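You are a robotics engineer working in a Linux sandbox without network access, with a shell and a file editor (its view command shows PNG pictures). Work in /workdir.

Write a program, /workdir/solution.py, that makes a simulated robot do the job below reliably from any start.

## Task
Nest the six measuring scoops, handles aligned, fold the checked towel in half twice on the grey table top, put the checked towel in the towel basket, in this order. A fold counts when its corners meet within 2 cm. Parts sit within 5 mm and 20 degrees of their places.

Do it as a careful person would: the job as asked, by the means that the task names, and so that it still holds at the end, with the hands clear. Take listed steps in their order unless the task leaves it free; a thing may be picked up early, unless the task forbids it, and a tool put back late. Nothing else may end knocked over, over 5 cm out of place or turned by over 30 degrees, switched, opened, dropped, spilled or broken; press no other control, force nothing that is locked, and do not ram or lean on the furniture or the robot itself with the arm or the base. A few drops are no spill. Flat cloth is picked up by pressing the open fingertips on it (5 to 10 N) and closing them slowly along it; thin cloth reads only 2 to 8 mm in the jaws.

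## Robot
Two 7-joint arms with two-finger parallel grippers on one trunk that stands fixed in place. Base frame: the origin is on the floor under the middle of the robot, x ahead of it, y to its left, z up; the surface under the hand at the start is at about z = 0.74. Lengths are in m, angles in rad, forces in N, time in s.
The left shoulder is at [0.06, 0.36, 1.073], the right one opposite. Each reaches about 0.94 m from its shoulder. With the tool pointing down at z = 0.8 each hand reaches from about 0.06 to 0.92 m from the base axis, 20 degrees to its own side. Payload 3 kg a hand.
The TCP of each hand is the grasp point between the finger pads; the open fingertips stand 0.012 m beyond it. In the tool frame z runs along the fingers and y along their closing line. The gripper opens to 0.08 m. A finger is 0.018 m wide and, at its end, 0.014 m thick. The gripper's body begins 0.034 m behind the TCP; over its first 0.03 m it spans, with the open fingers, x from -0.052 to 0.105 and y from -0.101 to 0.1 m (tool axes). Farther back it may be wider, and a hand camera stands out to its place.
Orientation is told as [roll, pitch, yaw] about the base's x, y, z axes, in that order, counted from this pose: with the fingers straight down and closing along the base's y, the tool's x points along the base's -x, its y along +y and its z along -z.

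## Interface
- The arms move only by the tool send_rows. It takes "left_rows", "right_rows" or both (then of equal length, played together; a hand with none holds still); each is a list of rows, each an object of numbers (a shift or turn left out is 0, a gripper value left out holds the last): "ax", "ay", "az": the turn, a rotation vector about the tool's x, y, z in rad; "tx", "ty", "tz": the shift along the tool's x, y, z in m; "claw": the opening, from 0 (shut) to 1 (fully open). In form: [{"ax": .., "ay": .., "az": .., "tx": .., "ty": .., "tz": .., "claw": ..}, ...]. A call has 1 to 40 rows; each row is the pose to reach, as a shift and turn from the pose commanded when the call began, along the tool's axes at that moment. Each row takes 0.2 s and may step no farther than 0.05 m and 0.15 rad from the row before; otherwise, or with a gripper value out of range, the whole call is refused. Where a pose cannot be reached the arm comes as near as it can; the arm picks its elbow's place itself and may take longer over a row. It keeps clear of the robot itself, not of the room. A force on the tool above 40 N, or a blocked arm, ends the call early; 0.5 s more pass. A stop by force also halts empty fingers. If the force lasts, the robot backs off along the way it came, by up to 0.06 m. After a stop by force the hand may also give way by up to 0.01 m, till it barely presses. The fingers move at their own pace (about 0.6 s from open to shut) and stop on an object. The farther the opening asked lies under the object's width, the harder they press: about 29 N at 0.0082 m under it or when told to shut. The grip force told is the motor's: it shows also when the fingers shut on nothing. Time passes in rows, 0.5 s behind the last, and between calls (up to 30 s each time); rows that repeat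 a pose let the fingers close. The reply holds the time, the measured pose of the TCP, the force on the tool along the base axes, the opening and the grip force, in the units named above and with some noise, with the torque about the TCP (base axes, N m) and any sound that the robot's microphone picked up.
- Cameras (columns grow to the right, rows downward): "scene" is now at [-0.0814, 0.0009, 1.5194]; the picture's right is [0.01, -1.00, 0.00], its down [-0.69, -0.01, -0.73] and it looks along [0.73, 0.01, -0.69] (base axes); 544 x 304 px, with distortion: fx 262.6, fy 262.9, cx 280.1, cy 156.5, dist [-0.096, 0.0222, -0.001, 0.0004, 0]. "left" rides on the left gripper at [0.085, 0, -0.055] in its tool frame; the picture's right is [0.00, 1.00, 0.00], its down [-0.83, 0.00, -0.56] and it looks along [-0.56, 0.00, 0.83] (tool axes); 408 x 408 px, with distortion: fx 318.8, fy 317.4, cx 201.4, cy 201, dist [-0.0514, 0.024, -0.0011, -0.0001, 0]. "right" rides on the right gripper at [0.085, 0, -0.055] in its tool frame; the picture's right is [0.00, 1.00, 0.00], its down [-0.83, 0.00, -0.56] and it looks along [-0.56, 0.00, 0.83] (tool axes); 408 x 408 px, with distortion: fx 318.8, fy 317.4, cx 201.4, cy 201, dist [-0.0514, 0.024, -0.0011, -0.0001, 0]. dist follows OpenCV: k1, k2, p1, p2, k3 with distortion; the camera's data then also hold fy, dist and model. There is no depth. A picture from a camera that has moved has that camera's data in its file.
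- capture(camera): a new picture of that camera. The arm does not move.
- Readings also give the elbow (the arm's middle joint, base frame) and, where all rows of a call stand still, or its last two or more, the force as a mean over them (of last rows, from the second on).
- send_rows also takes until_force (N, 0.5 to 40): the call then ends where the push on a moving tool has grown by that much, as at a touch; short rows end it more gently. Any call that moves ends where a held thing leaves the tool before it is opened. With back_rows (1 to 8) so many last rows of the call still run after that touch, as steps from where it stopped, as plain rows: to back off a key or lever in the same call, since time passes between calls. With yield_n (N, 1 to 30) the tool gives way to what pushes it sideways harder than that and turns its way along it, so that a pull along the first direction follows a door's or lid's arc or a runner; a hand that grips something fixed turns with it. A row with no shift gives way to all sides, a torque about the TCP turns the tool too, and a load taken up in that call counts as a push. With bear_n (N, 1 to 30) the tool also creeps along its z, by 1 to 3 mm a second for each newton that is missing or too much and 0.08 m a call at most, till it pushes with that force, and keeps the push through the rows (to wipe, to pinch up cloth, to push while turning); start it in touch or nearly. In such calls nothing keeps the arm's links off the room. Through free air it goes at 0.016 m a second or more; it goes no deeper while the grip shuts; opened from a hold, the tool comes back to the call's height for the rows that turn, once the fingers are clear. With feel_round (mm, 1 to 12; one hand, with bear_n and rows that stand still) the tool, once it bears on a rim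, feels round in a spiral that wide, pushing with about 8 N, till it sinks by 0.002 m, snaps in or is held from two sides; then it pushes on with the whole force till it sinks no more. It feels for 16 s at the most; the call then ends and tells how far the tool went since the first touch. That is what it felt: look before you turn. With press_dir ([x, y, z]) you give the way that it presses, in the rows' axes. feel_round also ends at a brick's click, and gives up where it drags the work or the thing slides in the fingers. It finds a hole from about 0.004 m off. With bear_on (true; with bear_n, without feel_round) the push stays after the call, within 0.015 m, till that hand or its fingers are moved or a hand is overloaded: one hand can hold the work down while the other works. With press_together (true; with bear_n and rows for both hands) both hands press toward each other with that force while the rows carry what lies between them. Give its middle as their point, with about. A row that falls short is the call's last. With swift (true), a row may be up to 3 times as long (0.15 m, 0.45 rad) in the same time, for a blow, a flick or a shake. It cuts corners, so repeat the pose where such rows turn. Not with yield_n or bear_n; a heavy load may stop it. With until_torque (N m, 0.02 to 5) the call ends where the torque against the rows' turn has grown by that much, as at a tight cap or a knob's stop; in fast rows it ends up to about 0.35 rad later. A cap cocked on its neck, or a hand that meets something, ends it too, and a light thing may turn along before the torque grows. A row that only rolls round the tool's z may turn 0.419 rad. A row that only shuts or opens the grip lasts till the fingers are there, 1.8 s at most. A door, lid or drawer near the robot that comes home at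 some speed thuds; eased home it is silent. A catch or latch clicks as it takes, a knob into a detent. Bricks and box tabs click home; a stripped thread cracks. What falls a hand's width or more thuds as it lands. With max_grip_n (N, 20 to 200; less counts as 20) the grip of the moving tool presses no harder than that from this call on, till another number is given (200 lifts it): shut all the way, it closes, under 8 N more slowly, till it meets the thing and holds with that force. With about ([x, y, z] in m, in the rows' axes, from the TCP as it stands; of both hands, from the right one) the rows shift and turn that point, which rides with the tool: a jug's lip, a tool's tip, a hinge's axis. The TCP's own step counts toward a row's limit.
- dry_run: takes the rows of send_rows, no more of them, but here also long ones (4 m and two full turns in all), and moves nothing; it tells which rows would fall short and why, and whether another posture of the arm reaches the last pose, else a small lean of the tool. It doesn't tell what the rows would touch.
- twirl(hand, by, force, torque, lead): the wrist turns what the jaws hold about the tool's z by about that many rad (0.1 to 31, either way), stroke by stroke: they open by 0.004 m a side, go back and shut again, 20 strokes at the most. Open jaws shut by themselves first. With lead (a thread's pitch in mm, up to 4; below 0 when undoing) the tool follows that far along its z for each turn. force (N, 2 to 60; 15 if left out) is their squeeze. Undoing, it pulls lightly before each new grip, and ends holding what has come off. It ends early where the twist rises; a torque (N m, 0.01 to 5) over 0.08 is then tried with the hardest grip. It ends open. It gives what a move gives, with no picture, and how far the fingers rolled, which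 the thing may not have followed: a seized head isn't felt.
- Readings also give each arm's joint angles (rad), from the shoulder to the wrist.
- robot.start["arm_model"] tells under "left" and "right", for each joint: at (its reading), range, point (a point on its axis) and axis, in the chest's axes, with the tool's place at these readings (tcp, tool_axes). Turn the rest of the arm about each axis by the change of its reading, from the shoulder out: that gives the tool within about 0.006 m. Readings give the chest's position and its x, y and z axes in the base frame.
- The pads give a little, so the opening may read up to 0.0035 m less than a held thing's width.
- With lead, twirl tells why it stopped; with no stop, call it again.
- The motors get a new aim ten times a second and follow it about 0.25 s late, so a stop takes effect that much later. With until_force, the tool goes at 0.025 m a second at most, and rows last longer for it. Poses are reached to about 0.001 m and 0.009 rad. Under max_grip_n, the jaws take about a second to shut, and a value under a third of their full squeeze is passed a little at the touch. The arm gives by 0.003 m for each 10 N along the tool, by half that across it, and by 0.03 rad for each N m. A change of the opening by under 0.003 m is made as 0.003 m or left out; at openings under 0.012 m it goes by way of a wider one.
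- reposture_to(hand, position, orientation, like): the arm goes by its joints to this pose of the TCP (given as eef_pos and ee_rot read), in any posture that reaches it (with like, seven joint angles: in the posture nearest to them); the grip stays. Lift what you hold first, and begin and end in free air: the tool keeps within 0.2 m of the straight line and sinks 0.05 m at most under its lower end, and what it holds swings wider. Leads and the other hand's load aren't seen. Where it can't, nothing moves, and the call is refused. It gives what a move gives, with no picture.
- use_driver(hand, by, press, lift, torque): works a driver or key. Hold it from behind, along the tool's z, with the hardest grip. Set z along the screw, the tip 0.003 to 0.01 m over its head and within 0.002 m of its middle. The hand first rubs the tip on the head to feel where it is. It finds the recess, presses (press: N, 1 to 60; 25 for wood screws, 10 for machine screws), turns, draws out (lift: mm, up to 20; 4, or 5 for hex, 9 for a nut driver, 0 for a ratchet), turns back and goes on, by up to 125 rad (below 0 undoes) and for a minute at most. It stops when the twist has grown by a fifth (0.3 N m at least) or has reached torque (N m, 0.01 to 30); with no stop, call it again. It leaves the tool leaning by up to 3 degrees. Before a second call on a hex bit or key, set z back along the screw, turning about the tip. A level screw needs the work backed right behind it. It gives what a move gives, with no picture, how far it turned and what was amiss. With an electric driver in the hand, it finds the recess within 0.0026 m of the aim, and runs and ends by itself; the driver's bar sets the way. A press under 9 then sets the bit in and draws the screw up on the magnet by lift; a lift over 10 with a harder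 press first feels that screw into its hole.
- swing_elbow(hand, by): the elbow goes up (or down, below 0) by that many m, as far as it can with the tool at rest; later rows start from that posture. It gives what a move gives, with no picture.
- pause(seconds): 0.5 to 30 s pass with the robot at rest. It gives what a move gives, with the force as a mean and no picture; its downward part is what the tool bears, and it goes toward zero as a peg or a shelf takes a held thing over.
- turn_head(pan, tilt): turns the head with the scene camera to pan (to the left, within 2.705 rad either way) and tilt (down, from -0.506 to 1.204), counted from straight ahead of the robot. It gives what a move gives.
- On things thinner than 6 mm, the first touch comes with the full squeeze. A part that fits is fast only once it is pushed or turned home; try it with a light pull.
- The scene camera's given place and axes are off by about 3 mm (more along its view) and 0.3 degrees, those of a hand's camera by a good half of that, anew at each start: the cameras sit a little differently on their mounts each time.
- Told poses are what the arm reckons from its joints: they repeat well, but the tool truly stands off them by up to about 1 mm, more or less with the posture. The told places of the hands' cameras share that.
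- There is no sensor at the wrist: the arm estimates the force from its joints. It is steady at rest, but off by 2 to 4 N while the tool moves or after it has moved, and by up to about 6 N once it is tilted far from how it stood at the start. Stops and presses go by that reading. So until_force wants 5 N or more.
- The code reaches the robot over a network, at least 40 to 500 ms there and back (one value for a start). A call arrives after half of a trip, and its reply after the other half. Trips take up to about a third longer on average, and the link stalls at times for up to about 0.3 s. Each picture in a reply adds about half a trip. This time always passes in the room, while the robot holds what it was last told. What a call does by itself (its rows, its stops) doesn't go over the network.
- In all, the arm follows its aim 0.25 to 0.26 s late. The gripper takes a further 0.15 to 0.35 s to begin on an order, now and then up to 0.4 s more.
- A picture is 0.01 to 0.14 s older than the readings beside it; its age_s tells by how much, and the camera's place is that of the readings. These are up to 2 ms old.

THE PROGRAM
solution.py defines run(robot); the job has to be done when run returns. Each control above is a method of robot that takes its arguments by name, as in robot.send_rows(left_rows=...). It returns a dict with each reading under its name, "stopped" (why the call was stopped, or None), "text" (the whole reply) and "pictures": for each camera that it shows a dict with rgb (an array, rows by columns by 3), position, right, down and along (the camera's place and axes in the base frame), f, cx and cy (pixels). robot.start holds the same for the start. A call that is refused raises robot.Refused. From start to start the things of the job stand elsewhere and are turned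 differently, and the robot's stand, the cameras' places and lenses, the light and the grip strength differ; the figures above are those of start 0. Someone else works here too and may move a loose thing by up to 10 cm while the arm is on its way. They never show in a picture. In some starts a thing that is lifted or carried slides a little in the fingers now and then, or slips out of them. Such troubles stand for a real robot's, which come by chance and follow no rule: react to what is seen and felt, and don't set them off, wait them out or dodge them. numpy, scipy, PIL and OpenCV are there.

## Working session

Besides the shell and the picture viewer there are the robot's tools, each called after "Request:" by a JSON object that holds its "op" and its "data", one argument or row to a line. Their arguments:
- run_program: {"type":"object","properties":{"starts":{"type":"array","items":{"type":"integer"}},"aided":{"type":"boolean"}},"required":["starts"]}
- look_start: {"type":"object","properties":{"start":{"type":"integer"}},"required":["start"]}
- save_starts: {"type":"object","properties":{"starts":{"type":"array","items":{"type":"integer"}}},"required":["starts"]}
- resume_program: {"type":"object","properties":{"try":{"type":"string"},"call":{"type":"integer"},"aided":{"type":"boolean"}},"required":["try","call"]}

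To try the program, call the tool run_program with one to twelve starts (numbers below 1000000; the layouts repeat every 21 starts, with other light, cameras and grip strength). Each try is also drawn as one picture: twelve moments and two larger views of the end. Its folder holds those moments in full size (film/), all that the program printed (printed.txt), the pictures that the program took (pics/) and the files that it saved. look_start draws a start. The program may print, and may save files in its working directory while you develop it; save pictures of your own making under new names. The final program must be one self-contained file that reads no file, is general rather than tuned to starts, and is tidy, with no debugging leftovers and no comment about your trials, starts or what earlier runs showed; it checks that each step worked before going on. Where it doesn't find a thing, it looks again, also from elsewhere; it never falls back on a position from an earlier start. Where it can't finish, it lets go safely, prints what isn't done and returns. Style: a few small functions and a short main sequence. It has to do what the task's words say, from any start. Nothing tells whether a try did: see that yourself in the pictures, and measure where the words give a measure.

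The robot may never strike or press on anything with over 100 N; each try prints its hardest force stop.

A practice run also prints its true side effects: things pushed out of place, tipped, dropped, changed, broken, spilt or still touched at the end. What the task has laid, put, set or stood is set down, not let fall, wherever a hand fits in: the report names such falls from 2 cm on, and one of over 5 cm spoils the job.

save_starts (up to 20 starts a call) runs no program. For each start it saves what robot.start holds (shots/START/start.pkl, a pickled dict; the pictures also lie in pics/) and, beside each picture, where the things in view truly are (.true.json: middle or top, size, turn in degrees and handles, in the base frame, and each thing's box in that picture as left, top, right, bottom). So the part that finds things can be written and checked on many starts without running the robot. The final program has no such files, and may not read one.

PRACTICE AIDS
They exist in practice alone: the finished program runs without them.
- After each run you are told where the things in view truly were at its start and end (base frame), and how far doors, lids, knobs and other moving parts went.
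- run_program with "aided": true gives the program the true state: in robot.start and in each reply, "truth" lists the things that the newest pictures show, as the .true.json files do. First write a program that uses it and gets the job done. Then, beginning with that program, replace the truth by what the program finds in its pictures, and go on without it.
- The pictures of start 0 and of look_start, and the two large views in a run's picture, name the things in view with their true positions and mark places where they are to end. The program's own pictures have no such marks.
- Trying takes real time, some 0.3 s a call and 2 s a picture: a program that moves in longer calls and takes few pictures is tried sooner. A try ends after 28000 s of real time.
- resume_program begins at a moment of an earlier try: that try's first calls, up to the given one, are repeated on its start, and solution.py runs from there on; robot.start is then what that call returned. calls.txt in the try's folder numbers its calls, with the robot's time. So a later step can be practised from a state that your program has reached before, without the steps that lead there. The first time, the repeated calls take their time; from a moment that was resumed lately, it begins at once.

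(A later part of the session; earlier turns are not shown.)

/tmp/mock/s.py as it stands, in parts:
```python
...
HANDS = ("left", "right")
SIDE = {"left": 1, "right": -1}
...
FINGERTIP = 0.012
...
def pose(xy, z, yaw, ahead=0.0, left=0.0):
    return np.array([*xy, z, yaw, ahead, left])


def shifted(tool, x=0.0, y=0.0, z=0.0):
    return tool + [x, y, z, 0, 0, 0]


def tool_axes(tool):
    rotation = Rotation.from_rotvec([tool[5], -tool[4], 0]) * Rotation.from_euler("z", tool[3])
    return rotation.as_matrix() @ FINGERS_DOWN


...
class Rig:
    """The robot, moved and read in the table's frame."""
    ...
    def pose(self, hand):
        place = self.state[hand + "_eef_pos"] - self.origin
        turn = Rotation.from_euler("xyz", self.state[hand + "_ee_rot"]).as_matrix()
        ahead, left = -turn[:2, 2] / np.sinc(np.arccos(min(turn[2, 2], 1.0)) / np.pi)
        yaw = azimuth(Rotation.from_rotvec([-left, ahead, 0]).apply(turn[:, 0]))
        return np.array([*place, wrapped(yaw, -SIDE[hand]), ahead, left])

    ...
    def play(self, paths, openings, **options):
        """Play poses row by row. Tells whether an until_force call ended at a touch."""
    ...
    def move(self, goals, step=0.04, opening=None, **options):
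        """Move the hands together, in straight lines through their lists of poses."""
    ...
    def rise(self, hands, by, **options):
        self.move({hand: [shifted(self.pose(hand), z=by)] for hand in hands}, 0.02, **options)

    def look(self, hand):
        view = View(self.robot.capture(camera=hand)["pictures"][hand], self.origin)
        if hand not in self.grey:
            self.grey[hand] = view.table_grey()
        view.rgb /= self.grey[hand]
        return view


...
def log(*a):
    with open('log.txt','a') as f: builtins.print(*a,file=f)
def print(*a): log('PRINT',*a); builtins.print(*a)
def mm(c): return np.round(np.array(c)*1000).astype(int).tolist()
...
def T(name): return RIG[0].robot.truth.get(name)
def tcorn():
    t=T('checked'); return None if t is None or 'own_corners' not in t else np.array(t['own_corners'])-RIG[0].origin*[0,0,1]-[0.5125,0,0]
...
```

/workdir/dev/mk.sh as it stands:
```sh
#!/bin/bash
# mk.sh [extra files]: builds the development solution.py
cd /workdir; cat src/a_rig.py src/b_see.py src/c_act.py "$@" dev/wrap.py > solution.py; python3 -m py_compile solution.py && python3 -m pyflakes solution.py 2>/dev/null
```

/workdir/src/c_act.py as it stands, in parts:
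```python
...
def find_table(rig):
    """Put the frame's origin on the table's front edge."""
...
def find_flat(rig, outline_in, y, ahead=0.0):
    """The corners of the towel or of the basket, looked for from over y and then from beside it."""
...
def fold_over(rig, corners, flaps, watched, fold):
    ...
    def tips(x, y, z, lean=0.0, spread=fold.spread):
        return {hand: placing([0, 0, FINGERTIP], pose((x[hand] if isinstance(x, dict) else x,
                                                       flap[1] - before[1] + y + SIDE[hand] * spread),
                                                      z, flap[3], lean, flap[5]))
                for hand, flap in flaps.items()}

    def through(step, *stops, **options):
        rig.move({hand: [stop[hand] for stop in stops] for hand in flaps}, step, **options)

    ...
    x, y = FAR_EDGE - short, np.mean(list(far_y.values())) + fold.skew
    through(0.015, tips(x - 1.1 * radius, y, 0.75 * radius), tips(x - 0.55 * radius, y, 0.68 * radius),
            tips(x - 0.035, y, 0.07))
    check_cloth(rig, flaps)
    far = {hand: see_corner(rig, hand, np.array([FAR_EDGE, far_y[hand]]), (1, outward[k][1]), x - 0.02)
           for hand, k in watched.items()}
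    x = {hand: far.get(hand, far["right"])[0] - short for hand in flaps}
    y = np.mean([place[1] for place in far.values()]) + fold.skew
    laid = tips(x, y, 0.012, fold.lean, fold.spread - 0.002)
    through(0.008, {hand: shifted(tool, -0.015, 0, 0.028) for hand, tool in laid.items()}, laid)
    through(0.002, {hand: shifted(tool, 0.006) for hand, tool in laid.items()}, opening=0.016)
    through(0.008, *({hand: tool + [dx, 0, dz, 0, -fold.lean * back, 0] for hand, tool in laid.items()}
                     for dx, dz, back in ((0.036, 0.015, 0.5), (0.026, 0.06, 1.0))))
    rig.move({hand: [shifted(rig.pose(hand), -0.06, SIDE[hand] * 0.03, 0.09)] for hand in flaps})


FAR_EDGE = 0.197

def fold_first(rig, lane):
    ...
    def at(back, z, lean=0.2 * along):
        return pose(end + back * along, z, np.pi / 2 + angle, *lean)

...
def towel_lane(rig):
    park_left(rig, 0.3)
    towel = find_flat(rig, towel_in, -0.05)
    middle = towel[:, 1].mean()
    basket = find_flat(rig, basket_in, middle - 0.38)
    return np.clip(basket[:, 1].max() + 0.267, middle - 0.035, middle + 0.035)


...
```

```bash
cd /workdir; cat dev/om.py dev/pm.py dev/ev.py; cat runs/026_start40/calls.txt | cut -c1-100 | sed -n '1,200p' | awk 'NR%6==0'
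```

```text
"""om.py out cols res x0 x1 dy pkl...  ortho montage with true corners (table frame x0..x1, +-dy round the towel)"""
import sys,cv2,numpy as np
sys.path.insert(0,'/workdir/dev')
from pm import *
res,x0,x1,dy=map(float,sys.argv[3:7]); ims=[]
for f in sys.argv[7:]:
    r,p=load(f); t=[t for t in r.get('truth',[]) if t['name'].startswith('checked')]
    y=t[0]['centre'][1] if t else p['position'][1]
    o=ortho(p,x0+.5125,x1+.5125,y-dy,y+dy,0.742,res).astype(np.float32); o=np.ascontiguousarray(np.clip(o*190/np.percentile(o,95),0,255).astype(np.uint8))
    for k,c in enumerate(t[0]['own_corners'] if t else []): cv2.circle(o,(int((y+dy-c[1])/res),int((x1+.5125-c[0])/res)),2,[(255,0,0),(255,255,0),(0,0,255),(255,0,255)][k],-1)
    ims.append(o)
montage(ims,int(sys.argv[2]),sys.argv[1],[f.split('start')[-1][:-4] for f in sys.argv[7:]])
"""pm.py out cols scale pkl...  montage of pickled pictures"""
import sys,cv2,numpy as np
sys.path.insert(0,'/workdir/dev')
from cam import *
def montage(ims,cols,out,labels=None):
    h=max(i.shape[0] for i in ims); w=max(i.shape[1] for i in ims)
    rows=(len(ims)+cols-1)//cols
    M=np.zeros((rows*h,cols*w,3),np.uint8)
    for k,i in enumerate(ims):
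        if i.ndim==2: i=np.dstack([i]*3)
        i=np.ascontiguousarray(i.astype(np.uint8))
        if labels: cv2.putText(i,labels[k],(3,12),0,0.42,(255,255,255),3); cv2.putText(i,labels[k],(3,12),0,0.42,(0,0,0),1)
        M[k//cols*h:k//cols*h+i.shape[0],k%cols*w:k%cols*w+i.shape[1]]=i
    cv2.imwrite(out,M[:,:,::-1])
if __name__=='__main__':
    s=float(sys.argv[3]); fs=sys.argv[4:]
    montage([cv2.resize(load(f)[1]['rgb'],None,fx=s,fy=s,interpolation=cv2.INTER_AREA if s<1 else cv2.INTER_CUBIC) for f in fs],int(sys.argv[2]),sys.argv[1],[f.split('start')[-1][:-4] for f in fs])
import sys,glob,time
sys.path.insert(0,'/workdir/dev')
from pm import montage
import pickle
exec(open('/workdir/src/a_rig.py').read()+open('/workdir/src/b_see.py').read())
np.set_printoptions(precision=4,suppress=True,linewidth=170)
O=np.array([0.5125,0,0.74])
def mm(c): return np.round(np.array(c)*1000).astype(int).tolist()
def ld(f,grey=None,O=O):
    r=pickle.load(open(glob.glob(f)[0],'rb')); p=list(r['pictures'].values())[0]
    v=View(p,O,np.eye(3)); v.g=v.table_grey() if grey is None else grey; v.rgb/=v.g
    return v,{t['name'].split()[0]:t for t in r.get('truth',[])}
def strue(T,s):
    t=T.get(s.name)
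    if t is None: return None
    a=np.radians(t['yaw']); return np.r_[t['centre'][:2]-O[:2]-(s.handle_end-s.radius)/2*heading(a),t['foot_top_z'][1]-0.74,a]
def serr(at,tr): return '(%.1f %.1f %.1f %.1f)'%(*(1000*(at-tr)[:3]),np.degrees(wrapped(at[3]-tr[3])))
6 12.0 s send_rows
12 17.9 s send_rows
18 28.2 s send_rows
24 34.6 s send_rows
30 44.2 s send_rows
36 57.0 s send_rows
42 70.7 s send_rows
48 78.2 s send_rows
54 88.5 s send_rows
60 101.2 s send_rows
66 111.2 s send_rows
72 123.3 s send_rows
78 132.9 s send_rows
84 141.7 s capture
90 168.5 s send_rows
96 180.4 s send_rows
102 193.0 s capture
108 205.3 s send_rows
114 225.1 s send_rows
120 238.0 s send_rows
126 250.3 s send_rows
132 265.8 s capture
138 284.2 s send_rows
144 301.2 s send_rows
150 311.8 s send_rows
156 320.4 s send_rows
162 338.6 s send_rows
168 355.1 s capture
```

```bash
cd /workdir; python3 - <<'E'
import re
s=open('src/c_act.py').read()
old=s[s.index("    laid = tips(x, y, 0.012, fold.lean"):s.index("FAR_EDGE = 0.197")]
new='''    lay_down(rig, lambda dx, z, lean, slack=0.002: tips({h: v + dx for h, v in x.items()}, y, z, lean, fold.spread - slack),
             through, fold)
    rig.move({hand: [shifted(rig.pose(hand), -0.06, SIDE[hand] * 0.03, 0.09)] for hand in flaps})


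def lay_down(rig, at, through, fold):
    through(0.008, at(-0.015, 0.04, fold.lean), at(0, 0.012, fold.lean))
    through(0.002, at(0.006, 0.012, fold.lean), opening=0.016)
    through(0.008, at(0.036, 0.027, fold.lean / 2), at(0.026, 0.072, 0))


'''
open('src/c_act.py','w').write(s.replace(old,new))
E
cat > dev/x1.py <<'E'


import os, re
def start_no():
    m = re.search(r'start(\d+)', os.getcwd())
    return int(m.group(1)) if m else int.from_bytes(os.urandom(2), 'big')

def peek(rig, tag, hand='right'):
    rig.look(hand)
    c = tcorn()
    tip = [rig.pose(h)[:3] + tool_axes(rig.pose(h)) @ [0, 0, FINGERTIP] for h in HANDS]
    if c is not None:
        log('   ', tag, rig.robot.n, 'tips', mm(tip), 'rel', mm(c[:2] - tip), 'err', mm(c[0] - c[3]), mm(c[1] - c[2]), 'far', mm(c[[3, 2], :2]), 'top', T('checked')['top_z'])

def lay_down(rig, at, through, fold):
    v = V % 6
    lean, z, opening = [(-0.35, 0.012, 0.016), (-0.35, 0.012, 0.04), (-0.35, 0.007, 0.04), (-0.5, 0.014, 0.04), (-0.35, 0.012, 0.07), (0.0, 0.006, 0.05)][v]
    log('variant', v, lean, z, opening, os.getcwd())
    through(0.008, at(-0.015, 0.04, lean), at(0, z, lean))
    peek(rig, 'laid')
    if v == 0:
        through(0.002, at(0.006, z, lean), opening=opening)
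        peek(rig, 'open')
        through(0.008, at(0.036, 0.027, lean / 2))
        peek(rig, 'swept')
        through(0.008, at(0.026, 0.072, 0))
    else:
        ops = np.arange(0.012, opening + 0.001, 0.004)
        stops = [at(o / 2 * np.cos(lean), max(z + o / 2 * np.sin(lean), 0.005 - (o / 2 + 0.012) * np.sin(lean)), lean) for o in ops]
        rig.play({h: [s[h] for s in stops] for h in HANDS}, list(ops))
        peek(rig, 'open')
        rig.rise(HANDS, 0.05)
    peek(rig, 'up')

def run(robot):
    global V
    V = start_no()
    rig = Rig(robot)
    try:
        find_table(rig)
        lane = towel_lane(rig)
        fold_first(rig, lane)
        find_flat(rig, towel_in, lane, np.pi / 2)
    except Trouble as trouble:
        print("not done:", trouble)
E
dev/mk.sh dev/x1.py; python3 dev/mock.py; tail -5 /tmp/mock/log.txt
```

```text
ok 27 calls 83.89999999999999 s
  corner 6 left [197, 255] expected [197, 255] 
  corner 6 right [197, -169] expected [197, -169] 
variant 5 0.0 0.006 0.05 /tmp/mock
DONE fold_first call 35 t=76  w 0.048 0.048
  flat 10 t=84 towel_in [[42, -161], [200, -161], [200, 264], [42, 264]] [424, 158, 424, 158] 
```

Request:
{"op": "run_program", "data": {
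  "starts": [0,1,2,3,4,5,6,7,8,9,10,11],
  "aided": true
}}

```text
start 0: the program ran to its end; ended at 84 s after 41 calls; force stops 0; side effects: none; picture: runs/027_start0/film.png
truly, at the start (base frame, m): orange measuring scoop middle [0.735, 0.281, 0.769], turned 90.0 degrees; yellow measuring scoop middle [0.835, 0.276, 0.769], turned 90.0 degrees; purple measuring scoop middle [0.785, 0.358, 0.769], turned -90.0 degrees; red measuring scoop middle [0.677, 0.362, 0.769], turned -90.0 degrees; blue measuring scoop middle [0.589, 0.373, 0.768], turned -90.0 degrees; checked towel middle [0.725, -0.074, 0.741], its own corners [[0.55, 0.135, 0.741], [0.577, -0.287, 0.741], [0.893, -0.277, 0.741], [0.866, 0.145, 0.742]], 100% lying open; grey table top top [0.78, -0.06, 0.74], turned -90.0 degrees; towel basket top [0.723, -0.44, 0.744], turned -90.0 degrees; teal measuring scoop middle [0.625, 0.285, 0.769], turned 90.0 degrees; door lever middle [0.389, 0.622, 1.021], turned to -0.0 degrees (shut 0.0, open 40.0); draining tray middle [0.723, 0.315, 0.747], turned -90.0 degrees
truly, at the end (base frame, m): orange measuring scoop middle [0.735, 0.281, 0.769], turned 90.0 degrees; yellow measuring scoop middle [0.835, 0.276, 0.769], turned 90.0 degrees; red measuring scoop middle [0.677, 0.362, 0.769], turned -90.0 degrees; blue measuring scoop middle [0.589, 0.373, 0.768], turned -90.0 degrees; checked towel middle [0.637, -0.054, 0.742], its own corners [[0.71, 0.164, 0.742], [0.732, -0.243, 0.741], [0.715, -0.262, 0.741], [0.696, 0.154, 0.741]], 53% lying open; grey table top top [0.78, -0.06, 0.74], turned -90.0 degrees; towel basket top [0.723, -0.44, 0.744], turned -90.0 degrees; teal measuring scoop middle [0.625, 0.285, 0.769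], turned 90.0 degrees; door lever middle [0.389, 0.622, 1.021], turned to -0.0 degrees (shut 0.0, open 40.0); draining tray middle [0.723, 0.315, 0.747], turned -90.0 degrees
truly, parts that move: door lever turns from 0 (shut) to 40 (open) degrees: -0 at the start, -0 to -0 on the way, -0 at the end

start 1: the program ran to its end; ended at 99 s after 39 calls; force stops 0; side effects: none; picture: runs/027_start1/film.png
truly, at the start (base frame, m): orange measuring scoop middle [0.735, 0.231, 0.769], turned 90.0 degrees; yellow measuring scoop middle [0.835, 0.226, 0.769], turned 90.0 degrees; purple measuring scoop middle [0.785, 0.308, 0.769], turned -90.0 degrees; red measuring scoop middle [0.677, 0.312, 0.769], turned -90.0 degrees; blue measuring scoop middle [0.589, 0.323, 0.768], turned -90.0 degrees; checked towel middle [0.723, -0.104, 0.741], its own corners [[0.556, 0.112, 0.741], [0.567, -0.311, 0.741], [0.883, -0.314, 0.741], [0.872, 0.11, 0.742]], 100% lying open; grey table top top [0.78, -0.11, 0.74], turned -90.0 degrees; towel basket top [0.723, -0.49, 0.744], turned -90.0 degrees; teal measuring scoop middle [0.625, 0.235, 0.769], turned 90.0 degrees; door lever middle [0.389, 0.572, 1.021], turned to -0.0 degrees (shut 0.0, open 40.0); draining tray middle [0.723, 0.265, 0.747], turned -90.0 degrees
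truly, at the end (base frame, m): orange measuring scoop middle [0.735, 0.231, 0.769], turned 90.0 degrees; yellow measuring scoop middle [0.835, 0.226, 0.769], turned 90.0 degrees; red measuring scoop middle [0.677, 0.312, 0.769], turned -90.0 degrees; blue measuring scoop middle [0.589, 0.323, 0.768], turned -90.0 degrees; checked towel middle [0.64, -0.122, 0.742], its own corners [[0.717, 0.091, 0.741], [0.714, -0.322, 0.742], [0.712, -0.329, 0.741], [0.706, 0.089, 0.742]], 51% lying open; grey table top top [0.78, -0.11, 0.74], turned -90.0 degrees; towel basket top [0.723, -0.49, 0.744], turned -90.0 degrees; teal measuring scoop middle [0.625, 0.235, 0.769], turned 90.0 degrees; door lever middle [0.389, 0.572, 1.021], turned to -0.0 degrees (shut 0.0, open 40.0); draining tray middle [0.723, 0.265, 0.747], turned -90.0 degrees
truly, parts that move: door lever turns from 0 (shut) to 40 (open) degrees: -0 at the start, -0 to -0 on the way, -0 at the end; door turns from 0 (shut) to 100 (open) degrees: 0 at the start, 0 to 0 on the way, 0 at the end

start 2: the program ran to its end; ended at 96 s after 41 calls; force stops 0; side effects: none; picture: runs/027_start2/film.png
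truly, at the start (base frame, m): orange measuring scoop middle [0.735, 0.231, 0.769], turned 90.0 degrees; yellow measuring scoop middle [0.835, 0.226, 0.769], turned 90.0 degrees; purple measuring scoop middle [0.785, 0.308, 0.769], turned -90.0 degrees; red measuring scoop middle [0.677, 0.312, 0.769], turned -90.0 degrees; blue measuring scoop middle [0.589, 0.323, 0.768], turned -90.0 degrees; checked towel middle [0.782, -0.121, 0.741], its own corners [[0.616, 0.095, 0.741], [0.626, -0.328, 0.741], [0.942, -0.331, 0.741], [0.932, 0.092, 0.742]], 100% lying open; grey table top top [0.78, -0.11, 0.74], turned -90.0 degrees; towel basket top [0.723, -0.49, 0.744], turned -90.0 degrees; teal measuring scoop middle [0.625, 0.235, 0.769], turned 90.0 degrees; draining tray middle [0.723, 0.265, 0.747], turned -90.0 degrees; door lever middle [0.389, 0.572, 1.021], turned to -0.0 degrees (shut 0.0, open 40.0)
truly, at the end (base frame, m): orange measuring scoop middle [0.735, 0.231, 0.769], turned 90.0 degrees; yellow measuring scoop middle [0.835, 0.226, 0.769], turned 90.0 degrees; red measuring scoop middle [0.677, 0.312, 0.769], turned -90.0 degrees; blue measuring scoop middle [0.589, 0.323, 0.768], turned -90.0 degrees; checked towel middle [0.669, -0.112, 0.743], its own corners [[0.731, 0.106, 0.741], [0.756, -0.304, 0.741], [0.735, -0.322, 0.741], [0.735, 0.095, 0.741]], 51% lying open; grey table top top [0.78, -0.11, 0.74], turned -90.0 degrees; towel basket top [0.723, -0.49, 0.744], turned -90.0 degrees; teal measuring scoop middle [0.625, 0.235, 0.769], turned 90.0 degrees; door lever middle [0.389, 0.572, 1.021], turned to -0.0 degrees (shut 0.0, open 40.0); draining tray middle [0.723, 0.265, 0.747], turned -90.0 degrees
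truly, parts that move: door lever turns from 0 (shut) to 40 (open) degrees: -0 at the start, -0 to -0 on the way, -0 at the end; door turns from 0 (shut) to 100 (open) degrees: 0 at the start, 0 to 0 on the way, 0 at the end

start 3: the program ran to its end; ended at 52 s after 19 calls; force stops 0; side effects: none; picture: runs/027_start3/film.png
truly, at the start (base frame, m): orange measuring scoop middle [0.735, 0.281, 0.769], turned 90.0 degrees; yellow measuring scoop middle [0.835, 0.276, 0.769], turned 90.0 degrees; purple measuring scoop middle [0.785, 0.358, 0.769], turned -90.0 degrees; red measuring scoop middle [0.677, 0.362, 0.769], turned -90.0 degrees; blue measuring scoop middle [0.589, 0.373, 0.768], turned -90.0 degrees; checked towel middle [0.726, -0.04, 0.741], its own corners [[0.548, 0.167, 0.741], [0.581, -0.255, 0.741], [0.897, -0.241, 0.741], [0.864, 0.181, 0.742]], 100% lying open; grey table top top [0.78, -0.06, 0.74], turned -90.0 degrees; towel basket top [0.723, -0.44, 0.744], turned -90.0 degrees; teal measuring scoop middle [0.625, 0.285, 0.769], turned 90.0 degrees; door lever middle [0.389, 0.622, 1.021], turned to -0.0 degrees (shut 0.0, open 40.0); draining tray middle [0.723, 0.315, 0.747], turned -90.0 degrees
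truly, at the end (base frame, m): orange measuring scoop middle [0.735, 0.281, 0.769], turned 90.0 degrees; red measuring scoop middle [0.677, 0.362, 0.769], turned -90.0 degrees; blue measuring scoop middle [0.589, 0.373, 0.768], turned -90.0 degrees; checked towel middle [0.661, -0.056, 0.741], its own corners [[0.501, 0.164, 0.738], [0.499, -0.259, 0.739], [0.815, -0.27, 0.741], [0.817, 0.153, 0.742]], 100% lying open; grey table top top [0.78, -0.06, 0.74], turned -90.0 degrees; teal measuring scoop middle [0.625, 0.285, 0.769], turned 90.0 degrees; draining tray middle [0.723, 0.315, 0.747], turned -90.0 degrees; towel basket middle [0.723, -0.44, 0.76], turned -90.0 degrees
truly, parts that move: door lever turns from 0 (shut) to 40 (open) degrees: -0 at the start, -0 to -0 on the way, -0 at the end
not done: the towel's corner is not in sight

start 4: the program ran to its end; ended at 94 s after 41 calls; force stops 0; side effects: none; picture: runs/027_start4/film.png
truly, at the start (base frame, m): orange measuring scoop middle [0.735, 0.231, 0.769], turned 90.0 degrees; yellow measuring scoop middle [0.835, 0.226, 0.769], turned 90.0 degrees; purple measuring scoop middle [0.785, 0.308, 0.769], turned -90.0 degrees; red measuring scoop middle [0.677, 0.312, 0.769], turned -90.0 degrees; blue measuring scoop middle [0.589, 0.323, 0.768], turned -90.0 degrees; checked towel middle [0.704, -0.132, 0.741], its own corners [[0.529, 0.077, 0.741], [0.556, -0.345, 0.741], [0.872, -0.335, 0.741], [0.845, 0.087, 0.742]], 100% lying open; grey table top top [0.78, -0.11, 0.74], turned -90.0 degrees; towel basket top [0.723, -0.49, 0.744], turned -90.0 degrees; door lever middle [0.389, 0.572, 1.021], turned to -0.0 degrees (shut 0.0, open 40.0); teal measuring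 scoop middle [0.625, 0.235, 0.769], turned 90.0 degrees; draining tray middle [0.723, 0.265, 0.747], turned -90.0 degrees
truly, at the end (base frame, m): orange measuring scoop middle [0.735, 0.231, 0.769], turned 90.0 degrees; yellow measuring scoop middle [0.835, 0.226, 0.769], turned 90.0 degrees; red measuring scoop middle [0.677, 0.312, 0.769], turned -90.0 degrees; blue measuring scoop middle [0.589, 0.323, 0.768], turned -90.0 degrees; checked towel middle [0.634, -0.119, 0.742], its own corners [[0.705, 0.098, 0.75], [0.716, -0.317, 0.742], [0.712, -0.327, 0.741], [0.693, 0.095, 0.742]], 51% lying open; grey table top top [0.78, -0.11, 0.74], turned -90.0 degrees; towel basket top [0.723, -0.49, 0.744], turned -90.0 degrees; teal measuring scoop middle [0.625, 0.235, 0.769], turned 90.0 degrees; door lever middle [0.389, 0.572, 1.021], turned to -0.0 degrees (shut 0.0, open 40.0); draining tray middle [0.723, 0.265, 0.747], turned -90.0 degrees
truly, parts that move: door lever turns from 0 (shut) to 40 (open) degrees: -0 at the start, -0 to -0 on the way, -0 at the end; door turns from 0 (shut) to 100 (open) degrees: 0 at the start, 0 to 0 on the way, 0 at the end

start 5: the program ran to its end; ended at 93 s after 39 calls; force stops 0; side effects: none; picture: runs/027_start5/film.png
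truly, at the start (base frame, m): orange measuring scoop middle [0.735, 0.281, 0.769], turned 90.0 degrees; yellow measuring scoop middle [0.835, 0.276, 0.769], turned 90.0 degrees; purple measuring scoop middle [0.785, 0.358, 0.769], turned -90.0 degrees; red measuring scoop middle [0.677, 0.362, 0.769], turned -90.0 degrees; blue measuring scoop middle [0.589, 0.373, 0.768], turned -90.0 degrees; checked towel middle [0.777, -0.064, 0.741], its own corners [[0.618, 0.157, 0.741], [0.614, -0.266, 0.741], [0.93, -0.279, 0.741], [0.933, 0.145, 0.742]], 100% lying open; grey table top top [0.78, -0.06, 0.74], turned -90.0 degrees; towel basket top [0.723, -0.44, 0.744], turned -90.0 degrees; door lever middle [0.389, 0.622, 1.021], turned to -0.0 degrees (shut 0.0, open 40.0); teal measuring scoop middle [0.625, 0.285, 0.769], turned 90.0 degrees; draining tray middle [0.723, 0.315, 0.747], turned -90.0 degrees
truly, at the end (base frame, m): orange measuring scoop middle [0.735, 0.281, 0.769], turned 90.0 degrees; yellow measuring scoop middle [0.835, 0.276, 0.769], turned 90.0 degrees; red measuring scoop middle [0.677, 0.362, 0.769], turned -90.0 degrees; blue measuring scoop middle [0.589, 0.373, 0.768], turned -90.0 degrees; checked towel middle [0.652, -0.055, 0.743], its own corners [[0.722, 0.164, 0.746], [0.651, -0.223, 0.743], [0.728, -0.264, 0.741], [0.709, 0.151, 0.742]], 50% lying open; grey table top top [0.78, -0.06, 0.74], turned -90.0 degrees; towel basket top [0.723, -0.44, 0.744], turned -90.0 degrees; teal measuring scoop middle [0.625, 0.285, 0.769], turned 90.0 degrees; door lever middle [0.389, 0.622, 1.021], turned to -0.0 degrees (shut 0.0, open 40.0); draining tray middle [0.723, 0.315, 0.747], turned -90.0 degrees
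truly, parts that move: door lever turns from 0 (shut) to 40 (open) degrees: -0 at the start, -0 to -0 on the way, -0 at the end

start 6: the program ran to its end; ended at 56 s after 19 calls; force stops 0; side effects: none; picture: runs/027_start6/film.png
truly, at the start (base frame, m): orange measuring scoop middle [0.735, 0.331, 0.769], turned 90.0 degrees; yellow measuring scoop middle [0.835, 0.326, 0.769], turned 90.0 degrees; purple measuring scoop middle [0.785, 0.408, 0.769], turned -90.0 degrees; red measuring scoop middle [0.677, 0.412, 0.769], turned -90.0 degrees; blue measuring scoop middle [0.589, 0.423, 0.768], turned -90.0 degrees; checked towel middle [0.699, -0.012, 0.741], its own corners [[0.515, 0.189, 0.741], [0.561, -0.232, 0.741], [0.876, -0.207, 0.741], [0.83, 0.213, 0.742]], 100% lying open; grey table top top [0.78, -0.01, 0.74], turned -90.0 degrees; towel basket top [0.723, -0.39, 0.744], turned -90.0 degrees; door lever middle [0.389, 0.672, 1.021], turned to -0.0 degrees (shut 0.0, open 40.0); teal measuring scoop middle [0.625, 0.335, 0.769], turned 90.0 degrees; draining tray middle [0.723, 0.365, 0.747], turned -90.0 degrees; door middle [0.1, 0.672, 0.999], turned to 0.0 degrees (shut 0.0, open 100.0)
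truly, at the end (base frame, m): orange measuring scoop middle [0.735, 0.331, 0.769], turned 90.0 degrees; red measuring scoop middle [0.677, 0.412, 0.769], turned -90.0 degrees; blue measuring scoop middle [0.589, 0.423, 0.768], turned -90.0 degrees; checked towel middle [0.661, -0.01, 0.741], its own corners [[0.5, 0.21, 0.738], [0.499, -0.211, 0.739], [0.815, -0.224, 0.741], [0.816, 0.2, 0.742]], 100% lying open; grey table top top [0.78, -0.01, 0.74], turned -90.0 degrees; teal measuring scoop middle [0.625, 0.335, 0.769], turned 90.0 degrees; draining tray middle [0.723, 0.365, 0.747], turned -90.0 degrees; towel basket middle [0.723, -0.39, 0.76], turned -90.0 degrees
truly, parts that move: door lever turns from 0 (shut) to 40 (open) degrees: -0 at the start, -0 to -0 on the way, -0 at the end; door turns from 0 (shut) to 100 (open) degrees: 0 at the start, 0 to 0 on the way, 0 at the end
not done: the towel's corner is not in sight

start 7: the program ran to its end; ended at 113 s after 48 calls; force stops 0; side effects: none; picture: runs/027_start7/film.png
truly, at the start (base frame, m): orange measuring scoop middle [0.735, 0.381, 0.769], turned 90.0 degrees; yellow measuring scoop middle [0.835, 0.377, 0.769], turned 90.0 degrees; purple measuring scoop middle [0.785, 0.458, 0.769], turned -90.0 degrees; red measuring scoop middle [0.677, 0.462, 0.769], turned -90.0 degrees; blue measuring scoop middle [0.589, 0.473, 0.768], turned -90.0 degrees; checked towel middle [0.706, 0.058, 0.741], its own corners [[0.524, 0.261, 0.741], [0.566, -0.16, 0.741], [0.881, -0.139, 0.741], [0.839, 0.282, 0.742]], 100% lying open; grey table top top [0.78, 0.04, 0.74], turned -90.0 degrees; towel basket top [0.723, -0.34, 0.744], turned -90.0 degrees; teal measuring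 scoop middle [0.625, 0.386, 0.769], turned 90.0 degrees; towel basket middle [0.723, -0.34, 0.76], turned -90.0 degrees; door lever middle [0.389, 0.722, 1.021], turned to -0.0 degrees (shut 0.0, open 40.0); draining tray middle [0.723, 0.415, 0.747], turned -90.0 degrees
truly, at the end (base frame, m): orange measuring scoop middle [0.735, 0.381, 0.769], turned 90.0 degrees; yellow measuring scoop middle [0.835, 0.377, 0.769], turned 90.0 degrees; purple measuring scoop middle [0.785, 0.458, 0.769], turned -90.0 degrees; red measuring scoop middle [0.677, 0.462, 0.769], turned -90.0 degrees; blue measuring scoop middle [0.589, 0.473, 0.768], turned -90.0 degrees; checked towel middle [0.641, 0.029, 0.742], its own corners [[0.721, 0.245, 0.741], [0.724, -0.156, 0.742], [0.709, -0.184, 0.741], [0.71, 0.234, 0.742]], 52% lying open; grey table top top [0.78, 0.04, 0.74], turned -90.0 degrees; towel basket top [0.723, -0.34, 0.744], turned -90.0 degrees; teal measuring scoop middle [0.625, 0.386, 0.769], turned 90.0 degrees; door lever middle [0.389, 0.722, 1.021], turned to -0.0 degrees (shut 0.0, open 40.0); draining tray middle [0.723, 0.415, 0.747], turned -90.0 degrees
truly, parts that move: door lever turns from 0 (shut) to 40 (open) degrees: -0 at the start, -0 to -0 on the way, -0 at the end

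start 8: the program ran to its end; ended at 88 s after 41 calls; force stops 0; side effects: none; picture: runs/027_start8/film.png
truly, at the start (base frame, m): orange measuring scoop middle [0.735, 0.381, 0.769], turned 90.0 degrees; yellow measuring scoop middle [0.835, 0.377, 0.769], turned 90.0 degrees; purple measuring scoop middle [0.785, 0.458, 0.769], turned -90.0 degrees; red measuring scoop middle [0.677, 0.462, 0.769], turned -90.0 degrees; blue measuring scoop middle [0.589, 0.473, 0.768], turned -90.0 degrees; checked towel middle [0.767, 0.025, 0.741], its own corners [[0.6, 0.241, 0.741], [0.611, -0.182, 0.741], [0.927, -0.184, 0.741], [0.916, 0.239, 0.742]], 100% lying open; grey table top top [0.78, 0.04, 0.74], turned -90.0 degrees; towel basket top [0.723, -0.34, 0.744], turned -90.0 degrees; towel basket middle [0.723, -0.34, 0.76], turned -90.0 degrees; door lever middle [0.389, 0.722, 1.021], turned to -0.0 degrees (shut 0.0, open 40.0); teal measuring scoop middle [0.625, 0.386, 0.769], turned 90.0 degrees; draining tray middle [0.723, 0.415, 0.747], turned -90.0 degrees
truly, at the end (base frame, m): orange measuring scoop middle [0.735, 0.381, 0.769], turned 90.0 degrees; yellow measuring scoop middle [0.835, 0.377, 0.769], turned 90.0 degrees; purple measuring scoop middle [0.785, 0.458, 0.769], turned -90.0 degrees; red measuring scoop middle [0.677, 0.462, 0.769], turned -90.0 degrees; blue measuring scoop middle [0.589, 0.473, 0.768], turned -90.0 degrees; checked towel middle [0.643, 0.031, 0.742], its own corners [[0.696, 0.258, 0.741], [0.742, -0.152, 0.742], [0.738, -0.173, 0.741], [0.692, 0.244, 0.741]], 52% lying open; grey table top top [0.78, 0.04, 0.74], turned -90.0 degrees; towel basket top [0.723, -0.34, 0.744], turned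 -90.0 degrees; teal measuring scoop middle [0.625, 0.386, 0.769], turned 90.0 degrees; door lever middle [0.389, 0.722, 1.021], turned to -0.0 degrees (shut 0.0, open 40.0); draining tray middle [0.723, 0.415, 0.747], turned -90.0 degrees
truly, parts that move: door lever turns from 0 (shut) to 40 (open) degrees: -0 at the start, -0 to -0 on the way, -0 at the end

start 9: the program ran to its end; ended at 51 s after 21 calls; force stops 0; side effects: none; picture: runs/027_start9/film.png
truly, at the start (base frame, m): orange measuring scoop middle [0.735, 0.331, 0.769], turned 90.0 degrees; yellow measuring scoop middle [0.835, 0.326, 0.769], turned 90.0 degrees; purple measuring scoop middle [0.785, 0.408, 0.769], turned -90.0 degrees; red measuring scoop middle [0.677, 0.412, 0.769], turned -90.0 degrees; blue measuring scoop middle [0.589, 0.423, 0.768], turned -90.0 degrees; checked towel middle [0.691, 0.009, 0.741], its own corners [[0.515, 0.217, 0.741], [0.544, -0.205, 0.741], [0.86, -0.193, 0.741], [0.831, 0.229, 0.742]], 100% lying open; grey table top top [0.78, -0.01, 0.74], turned -90.0 degrees; towel basket top [0.723, -0.39, 0.744], turned -90.0 degrees; door lever middle [0.389, 0.672, 1.021], turned to -0.0 degrees (shut 0.0, open 40.0); teal measuring scoop middle [0.625, 0.335, 0.769], turned 90.0 degrees; draining tray middle [0.723, 0.365, 0.747], turned -90.0 degrees; towel basket middle [0.723, -0.39, 0.76], turned -90.0 degrees
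truly, at the end (base frame, m): orange measuring scoop middle [0.735, 0.331, 0.769], turned 90.0 degrees; red measuring scoop middle [0.677, 0.412, 0.769], turned -90.0 degrees; blue measuring scoop middle [0.589, 0.423, 0.768], turned -90.0 degrees; checked towel middle [0.66, -0.009, 0.741], its own corners [[0.5, 0.211, 0.737], [0.497, -0.211, 0.738], [0.813, -0.224, 0.741], [0.816, 0.199, 0.742]], 100% lying open; grey table top top [0.78, -0.01, 0.74], turned -90.0 degrees; teal measuring scoop middle [0.625, 0.335, 0.769], turned 90.0 degrees; draining tray middle [0.723, 0.365, 0.747], turned -90.0 degrees; towel basket middle [0.723, -0.39, 0.76], turned -90.0 degrees
truly, parts that move: door lever turns from 0 (shut) to 40 (open) degrees: -0 at the start, -0 to -0 on the way, -0 at the end
not done: the towel's corner is not in sight

start 10: the program ran to its end; ended at 96 s after 41 calls; force stops 0; side effects: none; picture: runs/027_start10/film.png
truly, at the start (base frame, m): orange measuring scoop middle [0.735, 0.231, 0.769], turned 90.0 degrees; yellow measuring scoop middle [0.835, 0.227, 0.769], turned 90.0 degrees; purple measuring scoop middle [0.785, 0.308, 0.769], turned -90.0 degrees; red measuring scoop middle [0.677, 0.312, 0.769], turned -90.0 degrees; blue measuring scoop middle [0.589, 0.323, 0.768], turned -90.0 degrees; checked towel middle [0.696, -0.115, 0.741], its own corners [[0.52, 0.094, 0.741], [0.549, -0.329, 0.741], [0.865, -0.317, 0.741], [0.836, 0.105, 0.742]], 100% lying open; grey table top top [0.78, -0.11, 0.74], turned -90.0 degrees; towel basket top [0.723, -0.49, 0.744], turned -90.0 degrees; door lever middle [0.389, 0.572, 1.021], turned to -0.0 degrees (shut 0.0, open 40.0); teal measuring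 scoop middle [0.625, 0.236, 0.769], turned 90.0 degrees; draining tray middle [0.723, 0.265, 0.747], turned -90.0 degrees; towel basket middle [0.723, -0.49, 0.76], turned -90.0 degrees
truly, at the end (base frame, m): orange measuring scoop middle [0.735, 0.231, 0.769], turned 90.0 degrees; yellow measuring scoop middle [0.835, 0.227, 0.769], turned 90.0 degrees; red measuring scoop middle [0.677, 0.312, 0.769], turned -90.0 degrees; blue measuring scoop middle [0.589, 0.323, 0.768], turned -90.0 degrees; checked towel middle [0.641, -0.12, 0.742], its own corners [[0.713, 0.096, 0.749], [0.723, -0.317, 0.743], [0.723, -0.325, 0.741], [0.7, 0.092, 0.742]], 51% lying open; grey table top top [0.78, -0.11, 0.74], turned -90.0 degrees; towel basket top [0.723, -0.49, 0.744], turned -90.0 degrees; teal measuring scoop middle [0.625, 0.236, 0.769], turned 90.0 degrees; door lever middle [0.389, 0.572, 1.021], turned to -0.0 degrees (shut 0.0, open 40.0); draining tray middle [0.723, 0.265, 0.747], turned -90.0 degrees
truly, parts that move: door lever turns from 0 (shut) to 40 (open) degrees: -0 at the start, -0 to -0 on the way, -0 at the end; door turns from 0 (shut) to 100 (open) degrees: 0 at the start, 0 to 0 on the way, 0 at the end

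start 11: the program ran to its end; ended at 91 s after 39 calls; force stops 0; side effects: none; picture: runs/027_start11/film.png
truly, at the start (base frame, m): orange measuring scoop middle [0.735, 0.231, 0.769], turned 90.0 degrees; yellow measuring scoop middle [0.835, 0.226, 0.769], turned 90.0 degrees; purple measuring scoop middle [0.785, 0.308, 0.769], turned -90.0 degrees; red measuring scoop middle [0.677, 0.312, 0.769], turned -90.0 degrees; blue measuring scoop middle [0.589, 0.323, 0.768], turned -90.0 degrees; checked towel middle [0.709, -0.113, 0.741], its own corners [[0.544, 0.104, 0.741], [0.551, -0.319, 0.741], [0.868, -0.324, 0.741], [0.86, 0.099, 0.742]], 100% lying open; grey table top top [0.78, -0.11, 0.74], turned -90.0 degrees; towel basket top [0.723, -0.49, 0.744], turned -90.0 degrees; teal measuring scoop middle [0.625, 0.235, 0.769], turned 90.0 degrees; door lever middle [0.389, 0.572, 1.021], turned to -0.0 degrees (shut 0.0, open 40.0); draining tray middle [0.723, 0.265, 0.747], turned -90.0 degrees
truly, at the end (base frame, m): orange measuring scoop middle [0.735, 0.231, 0.769], turned 90.0 degrees; yellow measuring scoop middle [0.835, 0.226, 0.769], turned 90.0 degrees; red measuring scoop middle [0.677, 0.312, 0.769], turned -90.0 degrees; blue measuring scoop middle [0.589, 0.323, 0.768], turned -90.0 degrees; checked towel middle [0.634, -0.113, 0.742], its own corners [[0.693, 0.11, 0.741], [0.719, -0.302, 0.746], [0.715, -0.321, 0.741], [0.697, 0.094, 0.741]], 52% lying open; grey table top top [0.78, -0.11, 0.74], turned -90.0 degrees; towel basket top [0.723, -0.49, 0.744], turned -90.0 degrees; teal measuring scoop middle [0.625, 0.235, 0.769], turned 90.0 degrees; door lever middle [0.389, 0.572, 1.021],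 turned to -0.0 degrees (shut 0.0, open 40.0); draining tray middle [0.723, 0.265, 0.747], turned -90.0 degrees
truly, parts that move: door lever turns from 0 (shut) to 40 (open) degrees: -0 at the start, -0 to -0 on the way, -0 at the end; door turns from 0 (shut) to 100 (open) degrees: 0 at the start, 0 to 0 on the way, 0 at the end
```

```bash
cd /workdir; for s in 0 1 2 3 4 5 6 7 8 9 10 11; do echo == $s; grep -E "variant|laid|open|swept| up |PRINT|widths" runs/027_start$s/log.txt | sed 's/, /,/g' | awk '!/widths/ || !seen[$0]++' | cut -c1-200; done
```

```text
== 0
  widths [0.002,0.0022]
  widths [0.002,0.002]
variant 0 -0.35 0.012 0.016 /workdir/runs/027_start0
    laid 10 tips [[169,149,12],[166,-253,13]] rel [[10,13,19],[7,-6,16]] err [-4,9,29] [-29,5,28] far [[184,153],[202,-264]] top 0.771
    open 11 tips [[175,150,11],[172,-255,10]] rel [[10,6,20],[40,11,3]] err [2,2,29] [10,17,13] far [[184,154],[202,-261]] top 0.771
    swept 12 tips [[206,147,27],[202,-252,27]] rel [[-9,17,-25],[17,9,-26]] err [14,10,1] [17,19,0] far [[184,154],[202,-262]] top 0.757
    up 13 tips [[194,148,72],[191,-253,71]] rel [[3,16,-70],[28,10,-70]] err [14,10,1] [17,19,0] far [[184,154],[202,-262]] top 0.757
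== 1
  widths [0.0022,0.0019]
  widths [0.0019,0.0019]
variant 1 -0.35 0.012 0.04 /workdir/runs/027_start1
    laid 10 tips [[164,83,13],[166,-310,12]] rel [[9,19,15],[10,-9,19]] err [-21,12,26] [-19,10,30] far [[194,90],[196,-329]] top 0.771
    open 11 tips [[183,84,14],[186,-310,15]] rel [[22,6,0],[16,-12,-13]] err [11,1,12] [2,7,1] far [[194,89],[200,-329]] top 0.757
    up 12 tips [[183,85,64],[185,-310,65]] rel [[22,6,-63],[16,-12,-63]] err [11,2,-1] [2,7,1] far [[194,89],[200,-329]] top 0.756
== 2
  widths [0.0021,0.0021]
  widths [0.0019,0.0019]
variant 2 -0.35 0.007 0.04 /workdir/runs/027_start2
    laid 11 tips [[162,93,11],[167,-305,9]] rel [[13,12,18],[13,-10,21]] err [-18,10,28] [-6,8,29] far [[192,95],[186,-323]] top 0.77
    open 12 tips [[180,95,13],[186,-306,14]] rel [[33,6,19],[43,6,19]] err [-9,6,32] [6,22,33] far [[223,95],[224,-322]] top 0.773
    up 13 tips [[180,96,62],[186,-306,64]] rel [[38,10,-61],[57,2,-63]] err [-4,11,0] [21,18,0] far [[223,95],[223,-322]] top 0.757
== 3
PRINT not done: the towel's corner is not in sight
== 4
  widths [0.002,0.002]
variant 4 -0.35 0.012 0.07 /workdir/runs/027_start4
    laid 11 tips [[163,93,13],[169,-306,13]] rel [[6,14,14],[9,-6,21]] err [-12,12,25] [-20,13,33] far [[182,95],[198,-325]] top 0.774
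    open 12 tips [[196,93,19],[201,-309,19]] rel [[-3,5,-9],[2,-8,-17]] err [12,3,8] [4,10,1] far [[180,95],[200,-327]] top 0.756
    up 13 tips [[196,94,69],[201,-308,70]] rel [[-3,4,-59],[2,-9,-68]] err [12,3,8] [4,10,1] far [[180,95],[200,-327]] top 0.756
== 5
  widths [0.0019,0.0019]
variant 5 0.0 0.006 0.05 /workdir/runs/027_start5
    laid 10 tips [[162,146,10],[167,-254,11]] rel [[2,15,21],[1,-3,20]] err [-26,14,30] [-41,9,30] far [[190,147],[210,-266]] top 0.773
    open 11 tips [[185,149,3],[189,-258,3]] rel [[26,11,18],[-49,33,0]] err [14,9,19] [-76,40,2] far [[198,151],[217,-265]] top 0.764
    up 12 tips [[185,150,49],[189,-258,50]] rel [[25,14,-43],[-50,35,-47]] err [13,13,4] [-77,41,2] far [[196,151],[216,-264]] top 0.76
== 6
PRINT not done: the towel's corner is not in sight
== 7
  widths [0.0018,0.0019]
variant 1 -0.35 0.012 0.04 /workdir/runs/027_start7
    laid 12 tips [[170,230,13],[174,-170,12]] rel [[6,19,10],[10,-3,21]] err [-16,16,21] [-13,15,32] far [[192,233],[196,-188]] top 0.773
    open 13 tips [[188,231,14],[193,-172,14]] rel [[20,13,3],[19,15,-12]] err [10,10,15] [15,27,1] far [[198,234],[196,-184]] top 0.757
    up 14 tips [[187,232,64],[193,-171,64]] rel [[21,13,-63],[19,15,-62]] err [11,11,-1] [15,28,1] far [[198,234],[196,-184]] top 0.757
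== 8
  widths [0.0018,0.0018]
variant 2 -0.35 0.007 0.04 /workdir/runs/027_start8
    laid 11 tips [[167,239,7],[168,-158,9]] rel [[7,17,15],[9,-6,21]] err [-9,14,22] [-19,11,29] far [[182,242],[196,-175]] top 0.77
    open 12 tips [[186,239,15],[186,-161,14]] rel [[-2,19,-14],[37,16,10]] err [4,14,0] [-3,28,24] far [[180,244],[226,-173]] top 0.764
    up 13 tips [[185,240,64],[187,-161,61]] rel [[-2,18,-63],[43,9,-59]] err [4,14,0] [4,21,1] far [[180,244],[226,-173]] top 0.756
== 9
PRINT not done: the towel's corner is not in sight
== 10
  widths [0.0019,0.0019]
variant 4 -0.35 0.012 0.07 /workdir/runs/027_start10
    laid 11 tips [[166,87,13],[168,-310,13]] rel [[8,20,14],[8,-5,17]] err [-18,15,25] [-18,10,29] far [[192,92],[194,-325]] top 0.77
    open 12 tips [[198,89,19],[200,-311,18]] rel [[2,7,-10],[11,-6,-15]] err [13,4,7] [0,8,2] far [[188,92],[211,-325]] top 0.756
    up 13 tips [[199,89,69],[200,-311,68]] rel [[2,7,-60],[11,-6,-65]] err [13,4,7] [0,8,2] far [[188,92],[211,-325]] top 0.756
== 11
  widths [0.0022,0.002]
  widths [0.002,0.002]
variant 5 0.0 0.006 0.05 /workdir/runs/027_start11
    laid 10 tips [[163,94,9],[166,-307,9]] rel [[2,13,18],[1,-6,22]] err [-24,17,25] [-29,12,30] far [[188,90],[196,-325]] top 0.771
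    open 11 tips [[185,94,3],[187,-309,3]] rel [[-6,17,-2],[18,6,3]] err [-5,16,0] [3,18,5] far [[184,95],[202,-321]] top 0.756
    up 12 tips [[186,95,52],[187,-309,52]] rel [[-6,15,-51],[19,7,-46]] err [-4,16,0] [4,19,5] far [[184,94],[202,-321]] top 0.756
```

```bash
cd /workdir; python3 dev/pm.py dev/m.png 4 1.0 runs/027_start0/v1[0-3]_r_peek.pkl runs/027_start1/v1[0-2]_r_peek.pkl runs/027_start1/v09* runs/027_start4/v1[1-3]_r_peek.pkl runs/027_start4/v10*; for s in 0 1 2 4 5 7 8 10 11; do grep -E "corner" runs/027_start$s/log.txt | sed 's/, /,/g' | tail -n 3 | tail -n 2; done
```

```text
  corner 8 left [193,150] expected [197,150] [[141,160,92],[139,-261,86],[188,-270,1],[190,153,2]]
  corner 9 right [190,-271] expected [197,-275] [[141,160,92],[139,-261,86],[188,-270,1],[190,153,2]]
  corner 8 left [188,89] expected [197,89] [[141,105,88],[140,-317,91],[196,-329,1],[188,94,2]]
  corner 9 right [191,-331] expected [197,-327] [[141,105,88],[141,-317,91],[196,-329,1],[188,94,2]]
  corner 9 left [185,96] expected [197,96] [[145,105,90],[144,-316,92],[196,-325,1],[188,98,2]]
  corner 10 right [191,-323] expected [197,-325] [[145,105,90],[144,-316,92],[196,-325,1],[188,98,2]]
  corner 9 left [189,94] expected [197,95] [[137,108,87],[138,-313,91],[196,-326,1],[186,98,2]]
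  corner 10 right [195,-324] expected [197,-326] [[137,108,87],[138,-313,91],[196,-326,1],[186,98,2]]
  corner 8 left [186,147] expected [197,148] [[139,159,91],[139,-261,89],[192,-270,1],[184,153,2]]
  corner 9 right [191,-271] expected [197,-276] [[139,159,91],[139,-261,89],[192,-270,1],[184,153,2]]
  corner 10 left [192,231] expected [197,235] [[141,252,81],[140,-171,94],[196,-188,1],[190,235,2]]
  corner 11 right [197,-186] expected [197,-186] [[141,251,81],[139,-171,94],[196,-188,1],[190,235,2]]
  corner 9 left [192,242] expected [197,246] [[138,259,87],[137,-161,92],[192,-176,1],[188,247,2]]
  corner 10 right [193,-179] expected [197,-176] [[138,260,87],[137,-161,92],[192,-176,1],[188,247,2]]
  corner 9 left [191,90] expected [197,94] [[140,111,86],[140,-313,88],[194,-325,1],[190,98,2]]
  corner 10 right [193,-328] expected [197,-327] [[140,111,86],[140,-313,88],[194,-325,1],[190,98,2]]
  corner 8 left [188,96] expected [197,97] [[138,108,88],[137,-313,91],[192,-325,1],[188,98,2]]
  corner 9 right [191,-326] expected [197,-325] [[138,108,88],[137,-313,91],[192,-325,1],[188,98,2]]
```

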